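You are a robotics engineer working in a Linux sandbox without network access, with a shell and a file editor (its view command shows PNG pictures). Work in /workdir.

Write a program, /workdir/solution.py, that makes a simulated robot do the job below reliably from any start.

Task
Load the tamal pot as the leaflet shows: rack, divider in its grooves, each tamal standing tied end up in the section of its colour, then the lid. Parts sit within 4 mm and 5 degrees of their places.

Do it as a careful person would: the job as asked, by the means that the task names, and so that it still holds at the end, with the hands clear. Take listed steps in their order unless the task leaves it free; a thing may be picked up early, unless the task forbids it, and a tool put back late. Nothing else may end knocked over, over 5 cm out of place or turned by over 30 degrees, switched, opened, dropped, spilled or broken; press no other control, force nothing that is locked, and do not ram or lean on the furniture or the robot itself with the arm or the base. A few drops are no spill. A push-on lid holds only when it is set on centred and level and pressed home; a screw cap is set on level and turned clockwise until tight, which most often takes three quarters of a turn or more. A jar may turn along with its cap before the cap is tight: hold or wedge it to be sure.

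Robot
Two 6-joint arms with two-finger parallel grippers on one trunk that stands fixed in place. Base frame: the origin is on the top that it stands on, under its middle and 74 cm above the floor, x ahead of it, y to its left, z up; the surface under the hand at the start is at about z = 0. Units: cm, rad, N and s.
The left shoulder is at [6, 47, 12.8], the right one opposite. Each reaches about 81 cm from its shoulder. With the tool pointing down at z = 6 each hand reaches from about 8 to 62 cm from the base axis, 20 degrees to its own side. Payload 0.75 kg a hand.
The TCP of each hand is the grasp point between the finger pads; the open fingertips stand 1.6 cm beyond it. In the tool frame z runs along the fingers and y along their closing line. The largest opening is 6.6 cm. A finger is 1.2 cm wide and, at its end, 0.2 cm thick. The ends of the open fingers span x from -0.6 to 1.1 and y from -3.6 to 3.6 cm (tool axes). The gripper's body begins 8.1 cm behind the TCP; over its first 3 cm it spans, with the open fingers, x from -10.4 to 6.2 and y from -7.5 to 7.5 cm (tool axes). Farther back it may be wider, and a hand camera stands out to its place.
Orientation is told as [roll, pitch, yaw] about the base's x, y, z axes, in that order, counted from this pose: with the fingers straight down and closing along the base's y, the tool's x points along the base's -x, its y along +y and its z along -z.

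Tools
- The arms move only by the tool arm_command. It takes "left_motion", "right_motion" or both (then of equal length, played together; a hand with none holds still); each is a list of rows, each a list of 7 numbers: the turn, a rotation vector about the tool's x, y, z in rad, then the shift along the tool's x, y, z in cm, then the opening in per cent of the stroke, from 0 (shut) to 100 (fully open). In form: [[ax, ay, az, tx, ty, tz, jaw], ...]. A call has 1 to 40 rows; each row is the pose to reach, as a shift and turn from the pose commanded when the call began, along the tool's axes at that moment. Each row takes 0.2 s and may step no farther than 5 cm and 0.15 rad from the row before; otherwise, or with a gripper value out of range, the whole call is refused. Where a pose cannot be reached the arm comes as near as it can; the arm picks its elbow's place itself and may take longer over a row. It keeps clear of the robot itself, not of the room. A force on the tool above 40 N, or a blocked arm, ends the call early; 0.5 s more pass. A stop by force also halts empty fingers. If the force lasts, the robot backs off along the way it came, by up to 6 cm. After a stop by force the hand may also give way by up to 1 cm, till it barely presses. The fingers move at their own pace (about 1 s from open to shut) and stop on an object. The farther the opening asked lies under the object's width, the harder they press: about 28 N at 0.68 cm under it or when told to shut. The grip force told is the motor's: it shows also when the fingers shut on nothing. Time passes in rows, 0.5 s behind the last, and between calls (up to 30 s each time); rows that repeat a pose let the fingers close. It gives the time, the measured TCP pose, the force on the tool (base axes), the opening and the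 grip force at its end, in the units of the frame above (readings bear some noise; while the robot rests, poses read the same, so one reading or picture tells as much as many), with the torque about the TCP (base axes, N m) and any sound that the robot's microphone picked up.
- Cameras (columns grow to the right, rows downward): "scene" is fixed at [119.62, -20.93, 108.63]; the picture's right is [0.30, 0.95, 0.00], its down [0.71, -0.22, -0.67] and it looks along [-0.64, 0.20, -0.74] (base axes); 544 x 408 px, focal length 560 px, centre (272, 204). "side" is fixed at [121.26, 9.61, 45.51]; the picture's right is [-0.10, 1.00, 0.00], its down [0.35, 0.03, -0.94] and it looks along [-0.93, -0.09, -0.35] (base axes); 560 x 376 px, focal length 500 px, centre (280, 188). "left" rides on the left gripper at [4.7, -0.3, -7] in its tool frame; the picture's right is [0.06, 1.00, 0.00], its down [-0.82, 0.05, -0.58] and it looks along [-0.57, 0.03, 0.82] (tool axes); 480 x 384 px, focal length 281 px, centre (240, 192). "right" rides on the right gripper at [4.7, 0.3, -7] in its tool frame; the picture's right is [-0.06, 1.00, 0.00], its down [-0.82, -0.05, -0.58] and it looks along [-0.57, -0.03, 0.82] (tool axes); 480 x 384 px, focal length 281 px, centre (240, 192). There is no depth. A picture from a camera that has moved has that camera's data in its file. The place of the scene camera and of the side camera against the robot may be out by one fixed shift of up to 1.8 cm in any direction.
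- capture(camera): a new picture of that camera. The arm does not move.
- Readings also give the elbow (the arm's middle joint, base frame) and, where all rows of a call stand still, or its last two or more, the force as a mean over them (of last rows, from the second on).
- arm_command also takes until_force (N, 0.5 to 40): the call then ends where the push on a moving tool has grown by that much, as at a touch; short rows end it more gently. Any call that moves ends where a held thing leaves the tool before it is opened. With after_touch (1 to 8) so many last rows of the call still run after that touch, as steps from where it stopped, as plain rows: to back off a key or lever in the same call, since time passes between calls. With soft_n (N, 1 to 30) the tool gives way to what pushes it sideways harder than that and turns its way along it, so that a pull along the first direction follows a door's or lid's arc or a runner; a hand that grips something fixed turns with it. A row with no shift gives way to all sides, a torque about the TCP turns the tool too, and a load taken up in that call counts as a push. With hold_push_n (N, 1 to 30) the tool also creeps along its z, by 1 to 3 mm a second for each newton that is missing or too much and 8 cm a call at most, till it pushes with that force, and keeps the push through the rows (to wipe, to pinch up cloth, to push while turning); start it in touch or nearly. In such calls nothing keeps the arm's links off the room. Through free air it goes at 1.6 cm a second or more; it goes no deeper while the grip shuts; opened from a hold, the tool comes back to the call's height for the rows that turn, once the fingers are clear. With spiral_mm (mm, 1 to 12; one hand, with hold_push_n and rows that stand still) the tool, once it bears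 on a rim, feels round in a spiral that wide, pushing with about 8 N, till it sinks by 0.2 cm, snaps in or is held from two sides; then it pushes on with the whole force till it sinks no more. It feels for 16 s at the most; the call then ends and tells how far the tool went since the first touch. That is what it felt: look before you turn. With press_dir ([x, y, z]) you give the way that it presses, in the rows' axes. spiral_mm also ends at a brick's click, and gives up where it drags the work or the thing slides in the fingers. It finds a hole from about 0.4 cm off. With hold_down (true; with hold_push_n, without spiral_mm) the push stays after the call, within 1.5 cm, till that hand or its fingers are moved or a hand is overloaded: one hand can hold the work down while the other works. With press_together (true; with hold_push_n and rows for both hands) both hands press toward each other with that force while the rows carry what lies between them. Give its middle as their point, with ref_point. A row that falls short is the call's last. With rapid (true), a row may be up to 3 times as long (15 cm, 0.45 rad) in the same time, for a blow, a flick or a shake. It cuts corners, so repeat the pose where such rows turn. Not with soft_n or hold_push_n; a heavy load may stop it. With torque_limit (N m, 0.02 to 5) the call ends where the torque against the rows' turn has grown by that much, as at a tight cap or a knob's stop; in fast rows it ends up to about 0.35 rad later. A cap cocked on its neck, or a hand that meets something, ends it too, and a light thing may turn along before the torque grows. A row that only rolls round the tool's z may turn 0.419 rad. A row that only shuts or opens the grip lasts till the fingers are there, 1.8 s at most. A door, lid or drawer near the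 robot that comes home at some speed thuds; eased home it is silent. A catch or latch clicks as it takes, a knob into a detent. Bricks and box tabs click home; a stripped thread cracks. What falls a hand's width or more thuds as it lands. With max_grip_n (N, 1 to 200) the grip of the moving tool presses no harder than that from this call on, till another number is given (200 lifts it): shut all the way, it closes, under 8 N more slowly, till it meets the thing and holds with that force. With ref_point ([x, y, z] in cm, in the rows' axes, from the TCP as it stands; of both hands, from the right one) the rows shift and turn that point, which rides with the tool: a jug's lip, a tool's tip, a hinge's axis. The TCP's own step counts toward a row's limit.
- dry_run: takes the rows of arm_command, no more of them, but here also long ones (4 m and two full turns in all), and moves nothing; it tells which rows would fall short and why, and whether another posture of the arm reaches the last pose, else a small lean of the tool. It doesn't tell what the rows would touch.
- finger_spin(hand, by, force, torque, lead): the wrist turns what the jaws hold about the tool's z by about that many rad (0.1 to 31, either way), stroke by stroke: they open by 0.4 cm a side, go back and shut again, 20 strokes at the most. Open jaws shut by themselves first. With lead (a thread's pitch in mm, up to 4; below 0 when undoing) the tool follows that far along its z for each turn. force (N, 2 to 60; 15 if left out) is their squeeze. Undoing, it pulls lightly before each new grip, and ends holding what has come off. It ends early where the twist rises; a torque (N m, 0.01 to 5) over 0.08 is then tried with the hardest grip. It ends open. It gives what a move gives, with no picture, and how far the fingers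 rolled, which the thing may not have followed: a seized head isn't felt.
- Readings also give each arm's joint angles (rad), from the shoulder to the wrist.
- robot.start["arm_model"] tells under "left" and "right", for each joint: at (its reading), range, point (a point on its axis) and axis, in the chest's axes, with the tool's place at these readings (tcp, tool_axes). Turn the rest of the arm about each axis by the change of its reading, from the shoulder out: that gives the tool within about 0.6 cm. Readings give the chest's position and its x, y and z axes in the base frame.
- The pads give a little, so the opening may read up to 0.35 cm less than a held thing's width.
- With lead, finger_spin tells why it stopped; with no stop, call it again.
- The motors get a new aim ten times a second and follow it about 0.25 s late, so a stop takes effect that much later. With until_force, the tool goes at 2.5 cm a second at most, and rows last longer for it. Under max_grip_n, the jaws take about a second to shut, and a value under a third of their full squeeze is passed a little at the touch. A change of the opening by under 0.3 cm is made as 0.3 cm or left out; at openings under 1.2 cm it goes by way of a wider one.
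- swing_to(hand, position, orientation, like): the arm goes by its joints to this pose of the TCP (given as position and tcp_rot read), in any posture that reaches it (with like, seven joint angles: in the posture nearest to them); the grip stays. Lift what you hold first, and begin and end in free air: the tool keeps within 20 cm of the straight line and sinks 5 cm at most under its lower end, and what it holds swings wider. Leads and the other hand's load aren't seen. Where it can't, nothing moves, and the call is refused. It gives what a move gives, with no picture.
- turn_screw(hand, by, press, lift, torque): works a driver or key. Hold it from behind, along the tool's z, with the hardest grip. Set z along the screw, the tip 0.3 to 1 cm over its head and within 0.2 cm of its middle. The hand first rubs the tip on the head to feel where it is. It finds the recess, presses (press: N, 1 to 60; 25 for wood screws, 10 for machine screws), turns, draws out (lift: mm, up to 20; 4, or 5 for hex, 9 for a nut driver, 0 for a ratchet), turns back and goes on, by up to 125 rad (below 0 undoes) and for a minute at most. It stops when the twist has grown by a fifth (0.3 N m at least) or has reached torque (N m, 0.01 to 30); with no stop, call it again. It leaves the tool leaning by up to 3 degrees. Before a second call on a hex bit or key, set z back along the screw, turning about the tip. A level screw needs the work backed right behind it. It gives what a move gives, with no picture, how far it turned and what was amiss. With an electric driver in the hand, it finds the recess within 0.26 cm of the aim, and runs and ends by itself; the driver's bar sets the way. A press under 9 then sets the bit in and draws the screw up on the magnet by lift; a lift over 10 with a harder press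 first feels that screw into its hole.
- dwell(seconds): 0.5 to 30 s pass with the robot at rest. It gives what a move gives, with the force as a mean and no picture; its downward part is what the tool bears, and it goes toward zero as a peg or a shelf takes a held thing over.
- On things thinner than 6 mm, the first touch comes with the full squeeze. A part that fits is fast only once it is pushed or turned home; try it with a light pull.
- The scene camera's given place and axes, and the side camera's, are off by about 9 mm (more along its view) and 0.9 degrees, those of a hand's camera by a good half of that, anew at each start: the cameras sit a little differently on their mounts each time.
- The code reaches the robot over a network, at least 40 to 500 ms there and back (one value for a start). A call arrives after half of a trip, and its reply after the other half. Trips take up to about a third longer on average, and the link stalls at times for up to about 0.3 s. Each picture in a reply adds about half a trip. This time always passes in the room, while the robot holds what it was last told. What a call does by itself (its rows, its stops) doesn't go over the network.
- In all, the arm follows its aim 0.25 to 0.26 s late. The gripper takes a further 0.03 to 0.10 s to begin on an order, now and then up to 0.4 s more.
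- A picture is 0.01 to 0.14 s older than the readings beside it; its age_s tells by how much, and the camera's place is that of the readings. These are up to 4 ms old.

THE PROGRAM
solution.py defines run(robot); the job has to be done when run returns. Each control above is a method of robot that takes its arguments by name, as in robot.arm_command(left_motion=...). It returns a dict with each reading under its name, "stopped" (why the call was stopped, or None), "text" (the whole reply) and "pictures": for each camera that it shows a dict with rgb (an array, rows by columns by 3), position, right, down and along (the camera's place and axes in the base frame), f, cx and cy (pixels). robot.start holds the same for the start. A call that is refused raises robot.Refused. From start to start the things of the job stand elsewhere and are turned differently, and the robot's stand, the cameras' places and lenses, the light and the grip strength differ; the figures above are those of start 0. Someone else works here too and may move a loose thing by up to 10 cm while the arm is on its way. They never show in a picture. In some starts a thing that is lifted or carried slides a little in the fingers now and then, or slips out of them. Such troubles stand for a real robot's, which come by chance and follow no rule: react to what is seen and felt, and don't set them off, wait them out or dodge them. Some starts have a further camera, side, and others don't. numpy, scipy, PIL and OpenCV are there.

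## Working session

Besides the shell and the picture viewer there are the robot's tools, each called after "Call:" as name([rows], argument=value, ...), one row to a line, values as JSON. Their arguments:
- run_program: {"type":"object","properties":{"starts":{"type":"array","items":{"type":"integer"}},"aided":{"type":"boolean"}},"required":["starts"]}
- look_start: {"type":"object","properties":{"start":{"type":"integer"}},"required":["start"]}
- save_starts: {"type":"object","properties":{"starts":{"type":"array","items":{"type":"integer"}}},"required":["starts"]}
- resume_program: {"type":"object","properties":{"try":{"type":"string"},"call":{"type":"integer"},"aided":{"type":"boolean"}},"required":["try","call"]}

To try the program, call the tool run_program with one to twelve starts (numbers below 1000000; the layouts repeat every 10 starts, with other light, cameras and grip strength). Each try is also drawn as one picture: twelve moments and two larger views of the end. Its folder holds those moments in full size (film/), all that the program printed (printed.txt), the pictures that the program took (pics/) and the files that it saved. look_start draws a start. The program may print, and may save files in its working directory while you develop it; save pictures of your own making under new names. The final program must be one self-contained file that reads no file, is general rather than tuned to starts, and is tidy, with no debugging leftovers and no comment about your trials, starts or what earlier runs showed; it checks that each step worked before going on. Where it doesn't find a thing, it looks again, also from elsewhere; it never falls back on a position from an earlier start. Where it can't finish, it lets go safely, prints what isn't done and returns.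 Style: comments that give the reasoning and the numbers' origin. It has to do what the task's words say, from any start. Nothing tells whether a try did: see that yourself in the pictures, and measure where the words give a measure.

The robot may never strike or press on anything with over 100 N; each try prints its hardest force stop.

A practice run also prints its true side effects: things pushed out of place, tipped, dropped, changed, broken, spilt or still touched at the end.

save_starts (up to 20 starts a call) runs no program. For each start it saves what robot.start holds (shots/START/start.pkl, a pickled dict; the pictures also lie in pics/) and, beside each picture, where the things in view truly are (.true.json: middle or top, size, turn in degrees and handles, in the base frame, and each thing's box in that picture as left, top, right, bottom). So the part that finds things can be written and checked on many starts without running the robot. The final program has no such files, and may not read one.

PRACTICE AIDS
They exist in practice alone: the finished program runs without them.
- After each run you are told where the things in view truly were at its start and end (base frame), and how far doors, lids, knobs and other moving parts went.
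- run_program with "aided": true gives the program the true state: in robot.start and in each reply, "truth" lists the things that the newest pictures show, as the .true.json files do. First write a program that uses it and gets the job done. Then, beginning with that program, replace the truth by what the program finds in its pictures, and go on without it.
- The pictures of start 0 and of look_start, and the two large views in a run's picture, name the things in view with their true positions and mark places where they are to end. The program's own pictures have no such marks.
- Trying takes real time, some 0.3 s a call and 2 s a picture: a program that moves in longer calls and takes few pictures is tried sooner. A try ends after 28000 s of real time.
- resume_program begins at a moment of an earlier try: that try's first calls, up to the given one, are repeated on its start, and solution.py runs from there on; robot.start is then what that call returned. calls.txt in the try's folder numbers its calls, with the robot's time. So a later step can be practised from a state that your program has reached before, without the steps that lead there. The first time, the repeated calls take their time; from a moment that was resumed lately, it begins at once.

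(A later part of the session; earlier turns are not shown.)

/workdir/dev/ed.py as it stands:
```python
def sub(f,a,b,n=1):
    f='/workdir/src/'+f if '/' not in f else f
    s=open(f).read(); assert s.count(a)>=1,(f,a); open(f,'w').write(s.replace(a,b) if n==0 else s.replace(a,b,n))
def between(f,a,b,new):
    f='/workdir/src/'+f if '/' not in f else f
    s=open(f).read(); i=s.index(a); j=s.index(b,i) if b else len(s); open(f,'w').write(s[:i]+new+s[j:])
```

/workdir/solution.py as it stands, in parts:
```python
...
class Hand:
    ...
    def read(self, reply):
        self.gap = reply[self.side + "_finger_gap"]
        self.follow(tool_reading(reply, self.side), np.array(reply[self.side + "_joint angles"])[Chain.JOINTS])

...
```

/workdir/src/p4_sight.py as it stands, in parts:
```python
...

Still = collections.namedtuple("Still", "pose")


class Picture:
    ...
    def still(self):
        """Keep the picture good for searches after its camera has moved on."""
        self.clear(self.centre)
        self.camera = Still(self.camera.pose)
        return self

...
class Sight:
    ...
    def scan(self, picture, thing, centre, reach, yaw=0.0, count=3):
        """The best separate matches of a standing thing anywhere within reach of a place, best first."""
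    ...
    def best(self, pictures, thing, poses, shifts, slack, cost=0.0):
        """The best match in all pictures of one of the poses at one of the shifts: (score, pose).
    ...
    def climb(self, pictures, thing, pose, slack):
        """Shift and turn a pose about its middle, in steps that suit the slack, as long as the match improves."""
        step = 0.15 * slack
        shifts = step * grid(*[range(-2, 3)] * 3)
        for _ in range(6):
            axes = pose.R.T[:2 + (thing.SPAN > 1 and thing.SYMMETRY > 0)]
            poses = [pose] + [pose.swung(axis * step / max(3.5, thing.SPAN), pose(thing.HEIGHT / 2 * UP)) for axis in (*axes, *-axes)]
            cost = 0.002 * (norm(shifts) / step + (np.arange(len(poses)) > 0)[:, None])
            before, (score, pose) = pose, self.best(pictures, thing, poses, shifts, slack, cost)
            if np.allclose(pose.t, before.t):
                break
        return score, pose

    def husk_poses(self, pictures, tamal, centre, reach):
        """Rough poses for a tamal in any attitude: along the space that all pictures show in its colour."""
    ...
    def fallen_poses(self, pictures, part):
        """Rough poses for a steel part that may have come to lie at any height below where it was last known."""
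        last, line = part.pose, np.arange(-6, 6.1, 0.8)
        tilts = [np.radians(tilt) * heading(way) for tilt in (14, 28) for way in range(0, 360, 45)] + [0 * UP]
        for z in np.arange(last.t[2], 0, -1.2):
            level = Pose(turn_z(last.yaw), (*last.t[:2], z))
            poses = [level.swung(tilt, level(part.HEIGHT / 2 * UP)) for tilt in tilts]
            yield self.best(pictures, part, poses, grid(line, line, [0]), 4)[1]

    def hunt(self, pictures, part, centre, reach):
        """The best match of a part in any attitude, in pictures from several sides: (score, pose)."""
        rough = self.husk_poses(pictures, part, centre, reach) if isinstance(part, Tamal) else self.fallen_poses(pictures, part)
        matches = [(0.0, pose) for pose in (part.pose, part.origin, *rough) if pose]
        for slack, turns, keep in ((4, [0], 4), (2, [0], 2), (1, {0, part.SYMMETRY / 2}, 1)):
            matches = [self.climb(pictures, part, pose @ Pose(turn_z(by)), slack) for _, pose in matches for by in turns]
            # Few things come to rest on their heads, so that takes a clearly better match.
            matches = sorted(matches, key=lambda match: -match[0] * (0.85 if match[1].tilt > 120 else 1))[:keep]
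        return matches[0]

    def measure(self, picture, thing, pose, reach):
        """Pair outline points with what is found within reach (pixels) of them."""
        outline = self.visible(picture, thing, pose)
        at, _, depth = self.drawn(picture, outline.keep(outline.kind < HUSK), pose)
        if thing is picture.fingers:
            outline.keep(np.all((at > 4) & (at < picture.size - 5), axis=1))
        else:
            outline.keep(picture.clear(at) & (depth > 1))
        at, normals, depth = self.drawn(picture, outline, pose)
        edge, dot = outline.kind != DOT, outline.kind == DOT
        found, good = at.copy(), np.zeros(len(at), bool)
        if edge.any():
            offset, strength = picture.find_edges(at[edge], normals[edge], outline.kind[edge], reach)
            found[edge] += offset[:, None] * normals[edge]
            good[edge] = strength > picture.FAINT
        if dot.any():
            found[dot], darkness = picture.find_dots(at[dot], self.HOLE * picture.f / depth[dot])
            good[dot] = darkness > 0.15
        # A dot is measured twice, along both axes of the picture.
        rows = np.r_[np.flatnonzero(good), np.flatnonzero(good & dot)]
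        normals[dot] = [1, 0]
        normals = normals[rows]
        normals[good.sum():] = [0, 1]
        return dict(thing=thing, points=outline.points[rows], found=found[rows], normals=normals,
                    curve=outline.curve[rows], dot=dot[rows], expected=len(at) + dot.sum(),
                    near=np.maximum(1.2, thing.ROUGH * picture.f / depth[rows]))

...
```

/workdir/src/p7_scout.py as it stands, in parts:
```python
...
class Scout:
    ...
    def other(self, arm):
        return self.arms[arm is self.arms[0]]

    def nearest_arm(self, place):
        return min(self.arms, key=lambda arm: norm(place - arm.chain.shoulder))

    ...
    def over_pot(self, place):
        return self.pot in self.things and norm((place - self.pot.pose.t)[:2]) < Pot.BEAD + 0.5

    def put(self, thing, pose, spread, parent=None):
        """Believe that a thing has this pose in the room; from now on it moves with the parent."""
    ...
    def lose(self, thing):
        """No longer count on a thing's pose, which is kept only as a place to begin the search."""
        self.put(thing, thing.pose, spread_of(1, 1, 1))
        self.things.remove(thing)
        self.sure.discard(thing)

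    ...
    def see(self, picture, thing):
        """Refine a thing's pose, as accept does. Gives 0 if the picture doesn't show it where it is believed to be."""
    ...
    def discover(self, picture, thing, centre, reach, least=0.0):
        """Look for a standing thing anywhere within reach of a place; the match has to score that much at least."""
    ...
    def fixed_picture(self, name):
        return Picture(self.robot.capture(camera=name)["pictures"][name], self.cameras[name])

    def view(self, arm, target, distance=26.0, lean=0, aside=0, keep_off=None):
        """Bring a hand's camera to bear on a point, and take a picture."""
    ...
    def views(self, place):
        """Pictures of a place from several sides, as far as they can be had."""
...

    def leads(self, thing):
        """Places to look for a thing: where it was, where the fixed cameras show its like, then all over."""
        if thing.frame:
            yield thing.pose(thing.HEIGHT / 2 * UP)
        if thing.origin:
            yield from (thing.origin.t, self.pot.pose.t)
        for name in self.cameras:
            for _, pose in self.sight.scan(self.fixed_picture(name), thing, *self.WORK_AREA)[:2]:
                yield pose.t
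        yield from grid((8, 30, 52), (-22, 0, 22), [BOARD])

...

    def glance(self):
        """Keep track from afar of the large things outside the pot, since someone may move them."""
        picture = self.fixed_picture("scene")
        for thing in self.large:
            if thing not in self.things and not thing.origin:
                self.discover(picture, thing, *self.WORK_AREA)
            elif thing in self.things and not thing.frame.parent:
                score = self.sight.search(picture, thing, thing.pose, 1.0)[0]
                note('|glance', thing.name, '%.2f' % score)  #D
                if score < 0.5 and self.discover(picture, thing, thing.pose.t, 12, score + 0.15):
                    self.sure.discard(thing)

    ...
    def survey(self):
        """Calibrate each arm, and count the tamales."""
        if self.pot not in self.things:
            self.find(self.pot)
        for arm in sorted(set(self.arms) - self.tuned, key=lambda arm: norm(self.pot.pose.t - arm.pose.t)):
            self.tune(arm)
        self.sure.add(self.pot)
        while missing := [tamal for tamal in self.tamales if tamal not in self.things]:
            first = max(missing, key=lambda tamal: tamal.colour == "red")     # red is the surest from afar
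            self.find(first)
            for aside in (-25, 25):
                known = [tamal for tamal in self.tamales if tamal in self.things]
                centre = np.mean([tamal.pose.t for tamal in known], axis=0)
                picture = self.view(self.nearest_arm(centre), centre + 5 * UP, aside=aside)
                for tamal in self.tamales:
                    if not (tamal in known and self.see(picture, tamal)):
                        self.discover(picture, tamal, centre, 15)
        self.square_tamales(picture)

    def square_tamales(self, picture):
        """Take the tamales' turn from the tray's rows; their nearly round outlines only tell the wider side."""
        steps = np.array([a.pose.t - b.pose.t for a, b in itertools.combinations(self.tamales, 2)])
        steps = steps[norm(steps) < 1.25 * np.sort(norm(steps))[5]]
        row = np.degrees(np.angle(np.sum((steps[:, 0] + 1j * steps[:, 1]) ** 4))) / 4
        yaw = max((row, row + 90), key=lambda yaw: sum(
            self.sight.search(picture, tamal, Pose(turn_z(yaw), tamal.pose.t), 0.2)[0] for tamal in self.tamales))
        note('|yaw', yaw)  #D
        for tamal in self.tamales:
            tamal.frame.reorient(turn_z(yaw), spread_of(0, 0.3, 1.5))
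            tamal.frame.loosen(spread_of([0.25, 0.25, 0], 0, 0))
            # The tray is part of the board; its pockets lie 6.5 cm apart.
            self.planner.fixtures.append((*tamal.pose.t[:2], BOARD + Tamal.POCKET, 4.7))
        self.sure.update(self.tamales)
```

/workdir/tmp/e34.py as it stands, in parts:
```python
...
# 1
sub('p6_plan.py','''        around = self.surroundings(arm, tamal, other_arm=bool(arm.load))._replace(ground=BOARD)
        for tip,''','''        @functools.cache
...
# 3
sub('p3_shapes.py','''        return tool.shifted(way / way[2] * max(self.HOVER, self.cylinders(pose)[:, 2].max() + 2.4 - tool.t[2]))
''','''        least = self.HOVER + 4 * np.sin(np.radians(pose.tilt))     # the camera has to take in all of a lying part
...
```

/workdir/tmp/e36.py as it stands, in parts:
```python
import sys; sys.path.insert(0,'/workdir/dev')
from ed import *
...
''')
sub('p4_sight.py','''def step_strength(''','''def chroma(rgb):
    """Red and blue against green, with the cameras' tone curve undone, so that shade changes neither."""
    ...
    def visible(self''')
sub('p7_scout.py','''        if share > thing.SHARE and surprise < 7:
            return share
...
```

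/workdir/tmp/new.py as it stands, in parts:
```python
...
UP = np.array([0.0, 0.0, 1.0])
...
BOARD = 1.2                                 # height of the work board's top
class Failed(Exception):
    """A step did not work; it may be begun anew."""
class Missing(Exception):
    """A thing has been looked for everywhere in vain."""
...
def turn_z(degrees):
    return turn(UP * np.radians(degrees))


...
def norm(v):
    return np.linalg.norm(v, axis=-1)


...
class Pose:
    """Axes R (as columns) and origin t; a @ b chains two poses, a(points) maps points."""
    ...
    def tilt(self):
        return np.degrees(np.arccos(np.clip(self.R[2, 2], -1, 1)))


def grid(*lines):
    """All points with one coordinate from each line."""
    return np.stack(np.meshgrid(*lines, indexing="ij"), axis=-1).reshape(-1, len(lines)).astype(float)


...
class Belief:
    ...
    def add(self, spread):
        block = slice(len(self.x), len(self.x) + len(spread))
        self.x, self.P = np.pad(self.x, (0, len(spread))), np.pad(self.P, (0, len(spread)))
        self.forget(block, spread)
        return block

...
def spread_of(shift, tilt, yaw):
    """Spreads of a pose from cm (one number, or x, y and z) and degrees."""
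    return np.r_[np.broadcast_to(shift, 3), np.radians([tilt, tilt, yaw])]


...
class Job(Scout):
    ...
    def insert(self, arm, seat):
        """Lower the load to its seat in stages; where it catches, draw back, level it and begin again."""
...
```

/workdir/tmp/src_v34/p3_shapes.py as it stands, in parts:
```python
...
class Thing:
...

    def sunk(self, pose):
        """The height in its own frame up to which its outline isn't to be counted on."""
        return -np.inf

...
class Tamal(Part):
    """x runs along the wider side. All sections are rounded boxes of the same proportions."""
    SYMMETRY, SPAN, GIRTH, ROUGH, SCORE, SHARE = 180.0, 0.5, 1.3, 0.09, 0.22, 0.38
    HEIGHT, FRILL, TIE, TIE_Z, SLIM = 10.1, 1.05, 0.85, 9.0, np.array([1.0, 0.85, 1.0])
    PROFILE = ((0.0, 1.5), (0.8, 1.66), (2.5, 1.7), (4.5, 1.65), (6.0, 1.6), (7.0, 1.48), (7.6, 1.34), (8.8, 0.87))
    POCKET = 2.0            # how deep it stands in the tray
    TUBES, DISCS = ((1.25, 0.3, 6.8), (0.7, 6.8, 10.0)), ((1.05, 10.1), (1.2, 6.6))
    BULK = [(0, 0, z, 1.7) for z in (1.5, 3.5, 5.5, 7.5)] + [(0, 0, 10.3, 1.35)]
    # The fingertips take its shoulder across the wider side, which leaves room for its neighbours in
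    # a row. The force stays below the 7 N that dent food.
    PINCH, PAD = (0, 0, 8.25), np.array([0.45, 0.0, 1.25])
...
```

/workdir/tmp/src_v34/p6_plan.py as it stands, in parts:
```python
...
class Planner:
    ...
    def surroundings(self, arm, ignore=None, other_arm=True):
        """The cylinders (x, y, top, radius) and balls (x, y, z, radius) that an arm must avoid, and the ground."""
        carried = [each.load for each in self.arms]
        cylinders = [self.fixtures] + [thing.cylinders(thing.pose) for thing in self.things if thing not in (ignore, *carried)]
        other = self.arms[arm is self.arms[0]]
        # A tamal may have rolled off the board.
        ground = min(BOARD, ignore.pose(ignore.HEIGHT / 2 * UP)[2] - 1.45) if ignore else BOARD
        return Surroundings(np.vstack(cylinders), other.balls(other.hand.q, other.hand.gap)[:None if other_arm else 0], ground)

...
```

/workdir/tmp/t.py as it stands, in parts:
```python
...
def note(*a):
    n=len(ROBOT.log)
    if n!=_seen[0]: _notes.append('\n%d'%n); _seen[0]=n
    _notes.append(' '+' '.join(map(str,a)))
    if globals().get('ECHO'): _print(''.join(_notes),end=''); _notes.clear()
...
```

```bash
cd /workdir && for r in runs/03[34]_*; do echo $r; grep -o '|hunt[^|]*' $r/notes.txt | cut -c7-90; done; cat runs/0{29,33,34}*/notes.txt | grep -o '|disc [a-z]* tamal sc[0-9.]*[^|]*' | awk '{print $4, ($0 ~ /REJ/)?"x":""}' | sort | uniq -c | awk '{printf "%s%s:%s ",$2,$3,$1}'
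```

```text
runs/033_start10
green tamal sc0.57 [22.17 20.16  1.51] axis [-0.03  0.02  1.  ]
runs/033_start11
green tamal sc0.50 [22.65 19.94  1.87] axis [-0.35  0.12  0.93] 
green tamal sc0.62 [44.82 -7.05  1.23] axis [0.04 0.04 1.  ]
green tamal sc0.59 [ 3.29 15.49  4.09] axis [-0.46 -0.85 -0.25] 
green tamal sc0.64 [45.63 10.13  2.71] axis [ 0.26 -0.97 -0.05] 
green tamal sc0.62 [47.68  9.93  2.11] axis [-0.09 -1.    0.01] 
green tamal sc0.65 [47.17 10.1   2.78] axis [-0.05 -1.   -0.03] 
green tamal sc0.64 [47.2   9.95  2.58] axis [-0.04 -1.   -0.04] 
green tamal sc0.62 [47.68  9.93  2.11] axis [-0.09 -1.    0.01] 
green tamal sc0.65 [47.68  9.93  1.89] axis [-0.09 -0.99  0.06] 
green tamal sc0.65 [47.47  9.95  2.11] axis [-0.05 -1.    0.01] 
green tamal sc0.65 [47.27  9.99  2.36] axis [-0.04 -1.   -0.01] 
green tamal sc0.64 [47.14 10.01  2.51] axis [-0.04 -1.   -0.03] 
green tamal sc0.65 [47.39 10.68  2.86] axis [-0.03 -1.   -0.06] 
green tamal sc0.66 [47.15 10.14  2.35] axis [-0.05 -1.    0.  ] 
green tamal sc0.66 [46.91 10.21  2.95] axis [-0.   -1.   -0.06] 
runs/033_start12
green tamal sc0.65 [ 5.45 22.44  5.12] axis [-0.72  0.52 -0.46] 
green tamal sc0.71 [50.82  1.59  1.24] axis [ 0.05 -0.04  1.  ]
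green tamal sc0.57 [15.   18.52  2.58] axis [-0.5   0.5   0.71] 
green tamal sc0.65 [50.62  1.4   1.34] axis [ 0.04 -0.    1.  ]
red tamal sc0.72 [21.06 16.08  4.09] axis [-0.55  0.83 -0.03] 
red tamal sc0.73 [48.72  5.18  2.78] axis [ 0.51 -0.86 -0.07] 
red tamal sc0.67 [48.87  4.63  2.51] axis [ 0.48 -0.87 -0.06] 
red tamal sc0.66 [49.38  3.4   3.47] axis [ 0.46 -0.87 -0.2 ] 
red tamal sc0.75 [47.01 -3.56  2.87] axis [-0.04 -1.   -0.03] 
red tamal sc0.66 [ 43.24 -18.48   1.35] axis [0.   0.04 1.  ]
pink tamal sc0.48 [ 9.39 25.78  8.56] axis [ 0.05 -0.28 -0.96] 
pink tamal sc0.47 [ 9.24 25.93  9.31] axis [ 0.05 -0.28 -0.96] 
pink tamal sc0.50 [ 9.37 25.53  9.26] axis [ 0.02 -0.2  -0.98] 
pink tamal sc0.47 [ 9.03 25.56  8.54] axis [ 0.16 -0.34 -0.93] 
pink tamal sc0.62 [ 47.06 -11.18   2.83] axis [ 0.01  1.   -0.02] 
pink tamal sc0.67 [50.6   1.58  1.4 ] axis [ 0.04 -0.    1.  ] 
runs/033_start16
green tamal sc0.62 [23.   17.    3.15] axis [ 0. -0.  1.]
runs/033_start3
green tamal sc0.59 [14.78 18.74  2.28] axis [-0.48  0.32  0.82] 
green tamal sc0.69 [51.19  0.92  1.35] axis [ 0.01 -0.01  1.  ]
pink tamal sc0.66 [11.37 26.47  5.01] axis [-0.69  0.58 -0.42] 
pink tamal sc0.63 [11.18 26.67  5.28] axis [-0.69  0.55 -0.48] 
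pink tamal sc0.67 [11.25 26.75  5.44] axis [-0.7   0.54 -0.47] 
pink tamal sc0.61 [ 9.17 27.94  2.56] axis [-0.93  0.31 -0.2 ] 
pink tamal sc0.70 [51.68  1.04  1.35] axis [0. 0. 1.]
runs/033_start7
pink tamal sc0.66 [11.54 15.17  4.33] axis [ 0.48  0.88 -0.06] 
pink tamal sc0.69 [50.76  1.65  1.78] axis [-0.05  0.05  1.  ]
runs/034_start11
green tamal sc0.56 [22.91 19.77  1.4 ] axis [-0.04  0.    1.  ]
green tamal sc0.55 [23.5  19.75  1.86] axis [-0.5   0.24  0.84] 
green tamal sc0.71 [46.18 -6.52  1.35] axis [0. 0. 1.]
runs/034_start12
green tamal sc0.66 [ 5.8  21.58  5.36] axis [-0.7   0.53 -0.48] 
green tamal sc0.65 [ 5.94 21.41  4.92] axis [-0.71  0.55 -0.43] 
green tamal sc0.70 [51.13  2.14  1.5 ] axis [-0.04  0.    1.  ]
green tamal sc0.59 [14.81 18.87  2.12] axis [-0.46  0.41  0.79] 
green tamal sc0.69 [50.92  1.49  1.41] axis [-0.01  0.01  1.  ]
pink tamal sc0.55 [10.03 23.57  1.53] axis [-0.11  0.24  0.96] 
runs/034_start14
green tamal sc0.58 [14.73 17.4   3.17] axis [-0.03 -0.03  1.  ]
red tamal sc0.75 [19.91 16.3   4.12] axis [-0.66  0.75  0.02] 
red tamal sc0.73 [47.38 -2.55  2.35] axis [-0.01 -1.   -0.  ] 
red tamal sc0.74 [47.38 -2.55  2.5 ] axis [-0.01 -1.   -0.  ] 
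red tamal sc0.69 [46.05 -8.48  1.35] axis [0.   0.04 1.  ]
pink tamal sc0.33 [17.66 25.94  7.81] axis [ 0.12 -0.23 -0.97] 
pink tamal sc0.36 [18.13 24.92  7.8 ] axis [ 0.1  -0.06 -0.99] 
pink tamal sc0.55 [46.98 -9.04  2.58] axis [ 0.04  1.   -0.02] 
pink tamal sc0.56 [50.22  2.95  1.3 ] axis [ 0.08 -0.06  1.  ] 
pink tamal sc0.27 [ 9.46 25.01  2.12] axis [-0.   -0.09  1.  ] 
pink tamal sc0.39 [ 8.86 15.86  7.05] axis [-0.02 -0.29 -0.96] 
pink tamal sc0.33 [ 8.84 14.52  1.27] axis [ 0. -0.  1.] 
runs/034_start15
green tamal sc0.68 [23.56 17.09  2.85] axis [ 0. -0.  1.]
green tamal sc0.71 [15.72 18.69  4.25] axis [ 0.83  0.55 -0.02] 
green tamal sc0.71 [51.17  1.46  1.55] axis [-0.02  0.02  1.  ]
pink tamal sc0.39 [46.17 -8.06  1.84] axis [ 0.04 -0.    1.  ] 
pink tamal sc0.47 [46.16 -8.75  1.55] axis [0.02 0.05 1.  ] 
pink tamal sc0.25 [20.65 25.11  1.48] axis [-0.38 -0.15  0.91]
pink tamal sc0.40 [28.07  1.38  4.92] axis [-0.13  0.17  0.98] 
pink tamal sc0.44 [27.01  2.86  4.46] axis [0.   0.01 1.  ] 
pink tamal sc0.45 [26.99  2.81  4.4 ] axis [-0.    0.01  1.  ] 
pink tamal sc0.43 [26.97  2.87  4.4 ] axis [0. 0. 1.] 
pink tamal sc0.44 [26.97  3.02  4.55] axis [0. 0. 1.] 
pink tamal sc0.44 [26.97  3.02  4.7 ] axis [0. 0. 1.] 
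pink tamal sc0.45 [26.97  2.87  4.4 ] axis [-0. -0.  1.] 
pink tamal sc0.42 [27.12  2.87  4.4 ] axis [-0. -0.  1.] 
pink tamal sc0.42 [26.97  2.87  4.55] axis [-0. -0.  1.] 
pink tamal sc0.44 [26.97  2.87  4.4 ] axis [-0. -0.  1.] 
pink tamal sc0.43 [27.12  2.87  4.4 ] axis [0. 0. 1.] 
pink tamal sc0.44 [27.12  2.87  4.4 ] axis [-0. -0.  1.] 
pink tamal sc0.43 [27.12  2.87  4.4 ] axis [-0. -0.  1.] 
runs/034_start18
green tamal sc0.62 [13.76 18.82  1.85] axis [-0.4   0.29  0.87] 
green tamal sc0.71 [49.95  1.11  1.31] axis [ 0.03 -0.03  1.  ]
runs/034_start19
green tamal sc0.44 [-7.3  12.78  1.68] axis [-0.22  0.97  0.15] 
green tamal sc0.62 [-6.67 12.57  2.12] axis [-0.34  0.94 -0.09] 
green tamal sc0.69 [46.38 -8.26  1.39] axis [0.01 0.01 1.  ]
green tamal sc0.58 [15.79 19.69  4.82] axis [-0.54  0.83 -0.13]
pink tamal sc0.17 [18.2 24.   2.7] axis [ 0.03 -0.03  1.  ]
pink tamal sc0.22 [ 9.63 23.4  -1.43] axis [-0.16  0.09  0.98]
pink tamal sc0.17 [37.09  4.64  5.52] axis [-0.1  -0.86  0.5 ]
pink tamal sc0.30 [16.49 25.31  8.51] axis [ 0.29 -0.12 -0.95] 
pink tamal sc0.24 [ 8.24 22.44 -1.  ] axis [0.18 0.32 0.93]
pink tamal sc0.20 [17.63 24.69  6.04] axis [ 0.24 -0.08 -0.97]
pink tamal sc0.27 [17.49 24.67  6.8 ] axis [ 0.33 -0.11 -0.94]
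pink tamal sc0.25 [17.16 25.49  7.31] axis [ 0.3  -0.24 -0.92]
pink tamal sc0.35 [ 8.07 23.64  8.36] axis [ 0.17  0.02 -0.99] 
pink tamal sc0.33 [ 8.43 24.38  7.41] axis [ 0.07 -0.21 -0.97] 
pink tamal sc0.22 [17.47 24.28  8.32] axis [ 0.12 -0.01 -0.99]
pink tamal sc0.15 [ 8.24 13.69  3.8 ] axis [0.   0.23 0.97]
pink tamal sc0.00 [ -4.41   1.6  -11.36] axis [ 0. -0.  1.]
pink tamal sc0.23 [17.34 26.46  9.23] axis [ 0.09 -0.26 -0.96]
pink tamal sc0.14 [ 6.42 11.19  5.09] axis [0.29 0.52 0.8 ]
pink tamal sc0.00 [ -4.41   1.6  -11.36] axis [ 0. -0.  1.]
pink tamal sc0.10 [ 7.44 14.21  1.25] axis [ 0.06 -0.    1.  ]
pink tamal sc0.28 [16.51 24.86  9.11] axis [ 0.22 -0.06 -0.97] 
pink tamal sc0.64 [ 47.77 -11.07   2.75] axis [-0.06  1.   -0.05] 
pink tamal sc0.68 [ 47.77 -11.07   2.53] axis [-0.06  1.   -0.  ] 
pink tamal sc0.29 [50.36  2.24  3.29] axis [ 0.09 -0.17  0.98] 
pink tamal sc0.21 [16.85 25.6   8.21] axis [ 0.24 -0.19 -0.95]
pink tamal sc0.00 [ 4.23 12.49 -3.38] axis [ 0.21 -0.06 -0.98]
pink tamal sc0.22 [30.39  4.08  6.67] axis [-0.52  0.52  0.68]
pink tamal sc0.25 [33.61 -0.77 13.33] axis [ 0.1  -0.64 -0.76]
pink tamal sc0.23 [17.57 24.71  7.78] axis [ 0.15 -0.04 -0.99]
pink tamal sc0.00 [ 4.23 12.49 -3.38] axis [ 0.21 -0.06 -0.98]
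pink tamal sc0.23 [19.6   8.39 13.67] axis [ 0.65 -0.57 -0.5 ]
pink tamal sc0.26 [16.83 24.79  8.62] axis [ 0.21 -0.06 -0.98]
pink tamal sc0.24 [33.37 -3.98 13.41] axis [ 0.3   0.57 -0.77]
pink tamal sc0.32 [34.51 -7.72  5.28] axis [-0.08  0.7   0.71] 
pink tamal sc0.17 [53.5   0.51  4.76] axis [-0.37  0.12  0.92]
pink tamal sc0.57 [50.79  1.3   1.37] axis [-0.01  0.03  1.  ] 
pink tamal sc0.31 [16.6  25.91  6.67] axis [ 0.33 -0.3  -0.9 ] 
pink tamal sc0.29 [18.04 24.65  9.3 ] axis [-0.01  0.01 -1.  ] 
pink tamal sc0.12 [41.16 -0.04 -2.05] axis [-0.22 -0.49  0.84]
pink tamal sc0.20 [ 9.19 11.3   3.86] axis [-0.13  0.6   0.79]
pink tamal sc0.68 [27.02  4.05  4.68] axis [ 0.   -0.13  0.99] 
pink tamal sc0.50 [46.26 -9.22  1.64] axis [0.02 0.02 1.  ] 
green tamal sc0.53 [16.02 19.95  5.91] axis [-0.52  0.81 -0.25] 
green tamal sc0.64 [46.18 -8.1   1.5 ] axis [0. 0. 1.] 
pink tamal sc0.51 [29.93  4.99  5.38] axis [-0.   -0.13  0.99] 
pink tamal sc0.34 [34.72 -7.79  5.2 ] axis [-0.09  0.69  0.71] 
pink tamal sc0.50 [30.44  5.64  5.16] axis [-0.04 -0.17  0.98] 
pink tamal sc0.32 [32.42  4.    2.4 ] axis [ 0.04 -0.08  1.  ] 
pink tamal sc0.30 [ 36.41 -10.08   4.45] axis [-0.14  0.8   0.58] 
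pink tamal sc0.48 [30.44  7.03  4.45] axis [-0.   -0.25  0.97] 
pink tamal sc0.27 [33.3   3.14  7.25] axis [-0.33  0.21  0.92] 
pink tamal sc0.27 [33.45  3.14  6.95] axis [-0.33  0.21  0.92] 
pink tamal sc0.29 [ 36.87 -10.22   4.94] axis [-0.15  0.77  0.62] 
pink tamal sc0.64 [50.26  2.71  1.77] axis [-0.07 -0.06  1.  ] 
pink tamal sc0.21 [52.54 -0.17  3.87] axis [-0.25  0.25  0.93]
pink tamal sc0.17 [34.28 -6.76  7.  ] axis [0.24 0.59 0.77]
pink tamal sc0.13 [22.87  6.58 12.05] axis [-0.38  0.63  0.67]
pink tamal sc0.17 [52.69  3.8  -3.38] axis [-0.13  0.13  0.98]
pink tamal sc0.08 [28.33 17.35 -6.68] axis [-0.66  0.36  0.66]
pink tamal sc0.00 [37.   -3.99 -9.88] axis [ 0.05 -0.16  0.99]
pink tamal sc0.22 [ 6.46 14.35  2.52] axis [ 0.38 -0.    0.93]
pink tamal sc0.25 [ 8.   12.46  3.76] axis [0.04 0.25 0.97]
pink tamal sc0.19 [35.   -1.18  9.72] axis [-0.32 -0.67  0.67]
pink tamal sc0.26 [34.98 -7.16  7.07] axis [-0.27  0.81  0.52]
pink tamal sc0.22 [31.99  1.32  9.04] axis [-0.41  0.68  0.61]
pink tamal sc0.15 [49.74  3.38  3.21] axis [-0.04 -0.32  0.95]
pink tamal sc0.20 [60.92 -8.83 13.99] axis [ 0.61 -0.74 -0.29]
pink tamal sc0.10 [47.93  6.28  8.93] axis [-0.36  0.42  0.83] 
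sc0.00:1 sc0.06:2 sc0.12:1 sc0.13:1 sc0.14:1 sc0.17:1 sc0.18:2 sc0.19:1 sc0.21:3 sc0.22:3 sc0.23:3 sc0.24:5 sc0.25:4 sc0.26:3 sc0.27:3 sc0.28:8 sc0.29:8 sc0.30:6 sc0.31:6 sc0.32:4 sc0.32x:1 sc0.33x:4 sc0.34:1 sc0.34x:4 sc0.35:1 sc0.35x:4 sc0.36x:2 sc0.37:2 sc0.37x:4 sc0.38:2 sc0.39:5 sc0.39x:2 sc0.40:4 sc0.40x:1 sc0.41:1 sc0.41x:1 sc0.42:3 sc0.43:5 sc0.44:5 sc0.45:8 sc0.46:2 sc0.47:1 sc0.48:3 sc0.49:1 sc0.50:4 sc0.51:2 sc0.52:3 sc0.53:2 sc0.54:4 sc0.55:3 sc0.56:3 sc0.57:3 sc0.58:5 sc0.59:6 sc0.60:8 sc0.60x:1 sc0.61:2 sc0.62:2 sc0.63:5 sc0.64:4 sc0.65:13 sc0.66:12 sc0.67:11 sc0.68:3 sc0.69:4 sc0.70:3 sc0.71:7 sc0.72:16 sc0.73:21 
```

```bash
cd /workdir && cp -r src tmp/src_v35 && cat > /tmp/e.py <<'E'
import sys; sys.path.insert(0,'/workdir/dev')
from ed import *
sub('p3_shapes.py','SYMMETRY, SPAN, GIRTH, ROUGH, SCORE, SHARE = 180.0, 0.5, 1.3, 0.09, 0.22, 0.38','SYMMETRY, SPAN, GIRTH, ROUGH, SCORE, SHARE = 180.0, 0.5, 2.2, 0.09, 0.22, 0.38')
sub('p4_sight.py','''Still = collections.namedtuple("Still", "pose")
''','''Still = collections.namedtuple("Still", "pose")
Match = collections.namedtuple("Match", "score pose pictures")
''')
between('p4_sight.py','    def hunt(self','    def measure(','''    def hunt(self, pictures, part, centre, reach):
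        """The best match of a part in any attitude, in pictures from several sides."""
        rough = self.husk_poses(pictures, part, centre, reach) if isinstance(part, Tamal) else self.fallen_poses(pictures, part)
        twins = [other.middle(other.pose) for other in self.things if other is not part and other.name == part.name]
        matches = [(0.0, pose) for pose in (part.pose, part.origin, *rough) if pose]
        for slack, turns, keep in ((4, [0], 4), (2, [0], 2), (1, {0, part.SYMMETRY / 2}, 1)):
            matches = [self.climb(pictures, part, pose @ Pose(turn_z(by)), slack) for _, pose in matches for by in turns]
            # A match that lies on a known tamal is that one.
            matches = [(score * all(norm(part.middle(pose) - twin) > part.GIRTH for twin in twins), pose) for score, pose in matches]
            # Few things come to rest on their heads, so that takes a clearly better match.
            matches = sorted(matches, key=lambda match: -match[0] * (0.85 if match[1].tilt > 120 else 1))[:keep]
        return Match(*matches[0], pictures)

''')
sub('p3_shapes.py','''    def sunk(self, pose):
        """The height in''','''    def middle(self, pose):
        return pose(self.HEIGHT / 2 * UP)

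    def sunk(self, pose):
        """The height in''')
sub('p4_sight.py','pose(thing.HEIGHT / 2 * UP))','thing.middle(pose))')
sub('p4_sight.py','level(part.HEIGHT / 2 * UP))','part.middle(level))')
sub('p6_plan.py','ignore.pose(ignore.HEIGHT / 2 * UP)[2]','ignore.middle(ignore.pose)[2]')
between('p7_scout.py','    def leads(','    def glance(','''    def leads(self, thing, matches):
        """Places to look for a thing: where it has been, where its like has shown, then all over."""
        if thing.frame:
            yield thing.middle(thing.pose)
        if thing.origin:
            yield from (thing.origin.t, self.pot.pose.t)
        if matches:
            yield thing.middle(matches[0].pose)
        for name in self.cameras:
            for _, pose in self.sight.scan(self.fixed_picture(name), thing, *self.WORK_AREA)[:2]:
                yield pose.t
        yield from grid((8, 30, 52), (-22, 0, 22), [BOARD])

    def adopt(self, part, match):
        """Believe in the match of a part that may have fallen."""
        _, pose, pictures = match
        if isinstance(part, Tamal) and pose.tilt < 8:
            # It can't rest at so small a tilt. Of its turn, only a quarter turn shows.
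            upright = [Pose(turn_z((part.origin or part.pose).yaw + by), pose(6 * UP) - 6 * UP) for by in (0, 90)]
            pose = max(upright, key=lambda pose: self.sight.climb(pictures, part, pose, 1)[0])
        self.put(part, pose, spread_of(0.25, 2, 5), self.pot.frame if self.over_pot(part.middle(pose)) else None)
        self.sure.add(part)

    def find(self, thing):
        """Make sure of a thing's pose with a hand's camera."""
        may_have_fallen = isinstance(thing, Part) and thing.frame
        # One picture doesn't tell whether a tamal stands in the tray, on it or beside the board.
        needs_hunt = may_have_fallen and isinstance(thing, Tamal)
        if needs_hunt:
            self.lose(thing)
        matches = []
        for count, place in enumerate(self.leads(thing, matches)):
            stills = []
            for picture in self.views(place):
                share = thing in self.things and self.see(picture, thing)
                # A fair match may lie at a wrong turn: the rack's outer holes repeat every 20 degrees.
                if not needs_hunt and (share > 0.8 or self.discover(picture, thing, place, 15) or share):
                    self.sure.add(thing)
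                    return
                # Things that are known nearby tell just where the camera was.
                for near in sorted(self.sure, key=lambda near: norm(near.pose.t - place))[:3]:
                    self.see(picture, near)
                stills.append(picture.still())
            if may_have_fallen and len(stills) > 1:
                match = self.sight.hunt(stills, thing, place, 16)
                note('|hunt', thing.name, 'sc%.2f' % match.score, match.pose.t, 'axis', match.pose.R[:, 2])  #D
                if match.score > max([thing.SCORE + 0.05] + [best.score for best in matches]):
                    matches[:] = [match]
            # Chance matches reach 0.45, so a lesser one has to remain the best after the likely places.
            if matches and matches[0].score > (0.5 if count < 3 else 0.4):
                break
        if not matches:
            raise Missing(f"the {thing.name} is nowhere to be seen")
        self.adopt(thing, matches[0])

''')
between('p7_scout.py','        while missing := [','    def square_tamales(','''        self.square_tamales(self.count_tamales())

    def count_tamales(self):
        """Find each tamal and see it again from another side, which a false match doesn't bear. Gives the last picture."""
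        proven = set()
        for count, aside in enumerate((-25, 25, 0, -50, 50) * 2):
            missing = [tamal for tamal in self.tamales if tamal not in self.things]
            if missing == self.tamales or missing and count > 2:
                self.find(max(missing, key=lambda tamal: tamal.colour == "red"))    # red is the surest from afar
            known = [tamal for tamal in self.tamales if tamal in self.things]
            centre = np.mean([tamal.pose.t for tamal in known], axis=0)
            picture = self.view(self.nearest_arm(centre), centre + 5 * UP, aside=aside)
            proven.update(tamal for tamal in known if self.see(picture, tamal))
            if proven.issuperset(self.tamales):
                return picture
            for tamal in set(known) - proven:
                self.lose(tamal)
            for tamal in self.tamales:
                if tamal not in proven:
                    self.discover(picture, tamal, centre, 15)
        raise Failed("not all tamales can be made out")

''')
E
python3 /tmp/e.py; grep -n "HEIGHT / 2" src/*.py; grep -n "class Leaflet" -A4 src/p3_shapes.py; sed -n '/def survey/,/def count_tamales/p' src/p7_scout.py
```

```text
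src/p3_shapes.py:84:        return pose(self.HEIGHT / 2 * UP)
src/p6_plan.py:120:            lying, middle = tip % 2, tamal.HEIGHT / 2
352:class Leaflet(Thing):
353-    """An A3 sheet that leans back from its lower edge; x points out of its face. It is only to be avoided."""
354-    SYMMETRY, SPAN, GIRTH, GROUND, ROUGH = 360.0, 21.0, 0.0, 0.0, 0.6
355-    TOP = np.array([-13.5, 0.0, 26.5])
356-    # Its drawings are dark ovals: place across and up the sheet, half width, half height.
    def survey(self):
        """Calibrate each arm, and count the tamales."""
        if self.pot not in self.things:
            self.find(self.pot)
        for arm in sorted(set(self.arms) - self.tuned, key=lambda arm: norm(self.pot.pose.t - arm.pose.t)):
            self.tune(arm)
        self.sure.add(self.pot)
        self.square_tamales(self.count_tamales())

    def count_tamales(self):
```

```bash
cd /workdir && cat > /tmp/e.py <<'E'
import sys; sys.path.insert(0,'/workdir/dev')
from ed import *
sub('p7_scout.py','''                if match.score > max([thing.SCORE + 0.05] + [best.score for best in matches]):
                    matches[:] = [match]
''','''                if match.score > thing.SCORE + 0.05:
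                    matches.append(match)
                    matches.sort(key=lambda match: -match.score)
''')
E
python3 /tmp/e.py; ./mk.sh; python3 -c "exec(open('solution.py').read())"; df -h /workdir | tail -1; du -sh runs; rm -rf runs/029_* runs/033_*; cat dev/replay.py; OPENBLAS_NUM_THREADS=1 timeout 500 python3 dev/replay.py 034_start15 solution.py 30 2>&1 | tail -30 | cut -c1-400
```

```text
/dev/vda        252G  7.2G   74G   9% /
3.8G	runs
"""replay.py RUN [solution file] [call numbers to draw...]: runs a program against a logged try"""
import sys,pickle,glob,os,numpy as np,cv2
sys.path.insert(0,'/workdir'); from mont import mont
run=glob.glob(f'/workdir/runs/{sys.argv[1]}*')[0]; args=sys.argv[2:]
src=args.pop(0) if args and args[0].endswith('.py') else run+'/solution.py'
scale=float(os.environ.get('SC',1.3)); cols=int(os.environ.get('COLS',3))
want=[int(a) for a in args]
D=pickle.load(open(run+'/log.pkl','rb'))
sys.path.insert(0,'/workdir/dev'); from state import End,Refused,Mock
G={}; code=open(src).read().split('# ---- development wrapper')[0]; exec(compile(code,src,'exec'),G)
COL=[(0,255,255),(0,0,255),(255,255,0),(0,255,0),(255,0,255),(255,128,0),(255,255,255),(255,255,255),(255,255,255),(0,0,255)]+[(0,0,255)]*4
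last={}; ims=[]; labs=[]
oi=G['Picture'].__init__
def pi(s,*a,**k): oi(s,*a,**k); last['pic']=s; last['n']=len(M.log)
G['Picture'].__init__=pi
si=G['Sight'].__init__
def s2(s,*a,**k): si(s,*a,**k); last['S']=s
G['Sight'].__init__=s2
def draw():
    if last.get('pic') is None or last['n'] not in want: return
    pic,S=last['pic'],last['S']; last['pic']=None
    im=cv2.resize((pic.rgb[...,::-1]**0.85*255).astype(np.uint8),None,fx=scale,fy=scale,interpolation=cv2.INTER_CUBIC)
    if not os.environ.get('RAW'):
      for t in S.things+([pic.fingers] if pic.fingers else []):
        pose=t.pose; o=S.visible(pic,t,pose)
        if not len(o.points): continue
        at,n,d=S.drawn(pic,o,pose); cl=pic.clear(at)|(t is pic.fingers)
        for a,b,k,c,z in zip(at,n,o.kind,cl,d):
            if z<1 or not np.all(np.abs(a)<2000) or not c: continue
            p=(a+.5)*scale-.5; dot=k==G["LINE"] or k>=G["DOT"]
            cv2.line(im,tuple(np.int32(p*16)),tuple(np.int32((p+(0 if dot else 3)*b)*16)),COL[k],2 if dot else 1,cv2.LINE_AA,4)
    ims.append(im); labs.append(str(last['n']))
G['ECHO']=1
M=G['ROBOT']=Mock(D,max(want) if want else 10**6,draw)
try: G['run'](M)
except End: pass
except Exception:
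    import traceback; traceback.print_exc()
draw()
if ims: mont(ims,'/workdir/tmp/m.png',min(cols,len(ims)),1,labs)
DIVERGED at 19 capture swing_to

0 |disc pot sc0.75 [25.3  -1.25] pot sh0.79 su1.8  |disc rack sc0.77 [ 41.94 -19.17] rack sh0.96 su0.8  |disc divider sc0.68 [49.36  0.57] divider sh0.91 su0.3  |disc lid sc0.75 [ 61.85 -17.38] lid sh0.94 su0.4  |disc leaflet sc0.76 [ 26.2  -22.05] leaflet sh0.84 su1.1 
4 fingers sh0.84 su3.3  |see d2.38 sc0.75  pot sh0.84 su2.8 
6 |see d0.51 sc0.77  pot sh0.75 su2.1 
8 |see d0.27 sc0.76  pot sh0.79 su3.6 
10 fingers sh0.91 su4.4  |see d2.24 sc0.75  pot sh0.92 su2.3 
12 |see d0.44 sc0.70  pot sh0.93 su1.5 
14 |see d0.50 sc0.76  pot sh0.79 su1.6 
17 |disc red tamal sc0.73 [13.08 10.04] red tamal sh0.80 su0.9 
18 
TROUBLE 
!! Beginning anew: the left arm was left short of its aim.18 Beginning anew: the left arm was left short of its aim.
 
TROUBLE 
!! Beginning anew: the left arm was left short of its aim.18 Beginning anew: the left arm was left short of its aim.
 
TROUBLE 
!! Beginning anew: the left arm was left short of its aim.18 Beginning anew: the left arm was left short of its aim.
 
TROUBLE 
!! Beginning anew: the left arm was left short of its aim.18 Beginning anew: the left arm was left short of its aim.
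 
TROUBLE 
!! Beginning anew: the left arm was left short of its aim.18 Beginning anew: the left arm was left short of its aim.
 
TROUBLE 
!! Beginning anew: the left arm was left short of its aim.18 Beginning anew: the left arm was left short of its aim.
```

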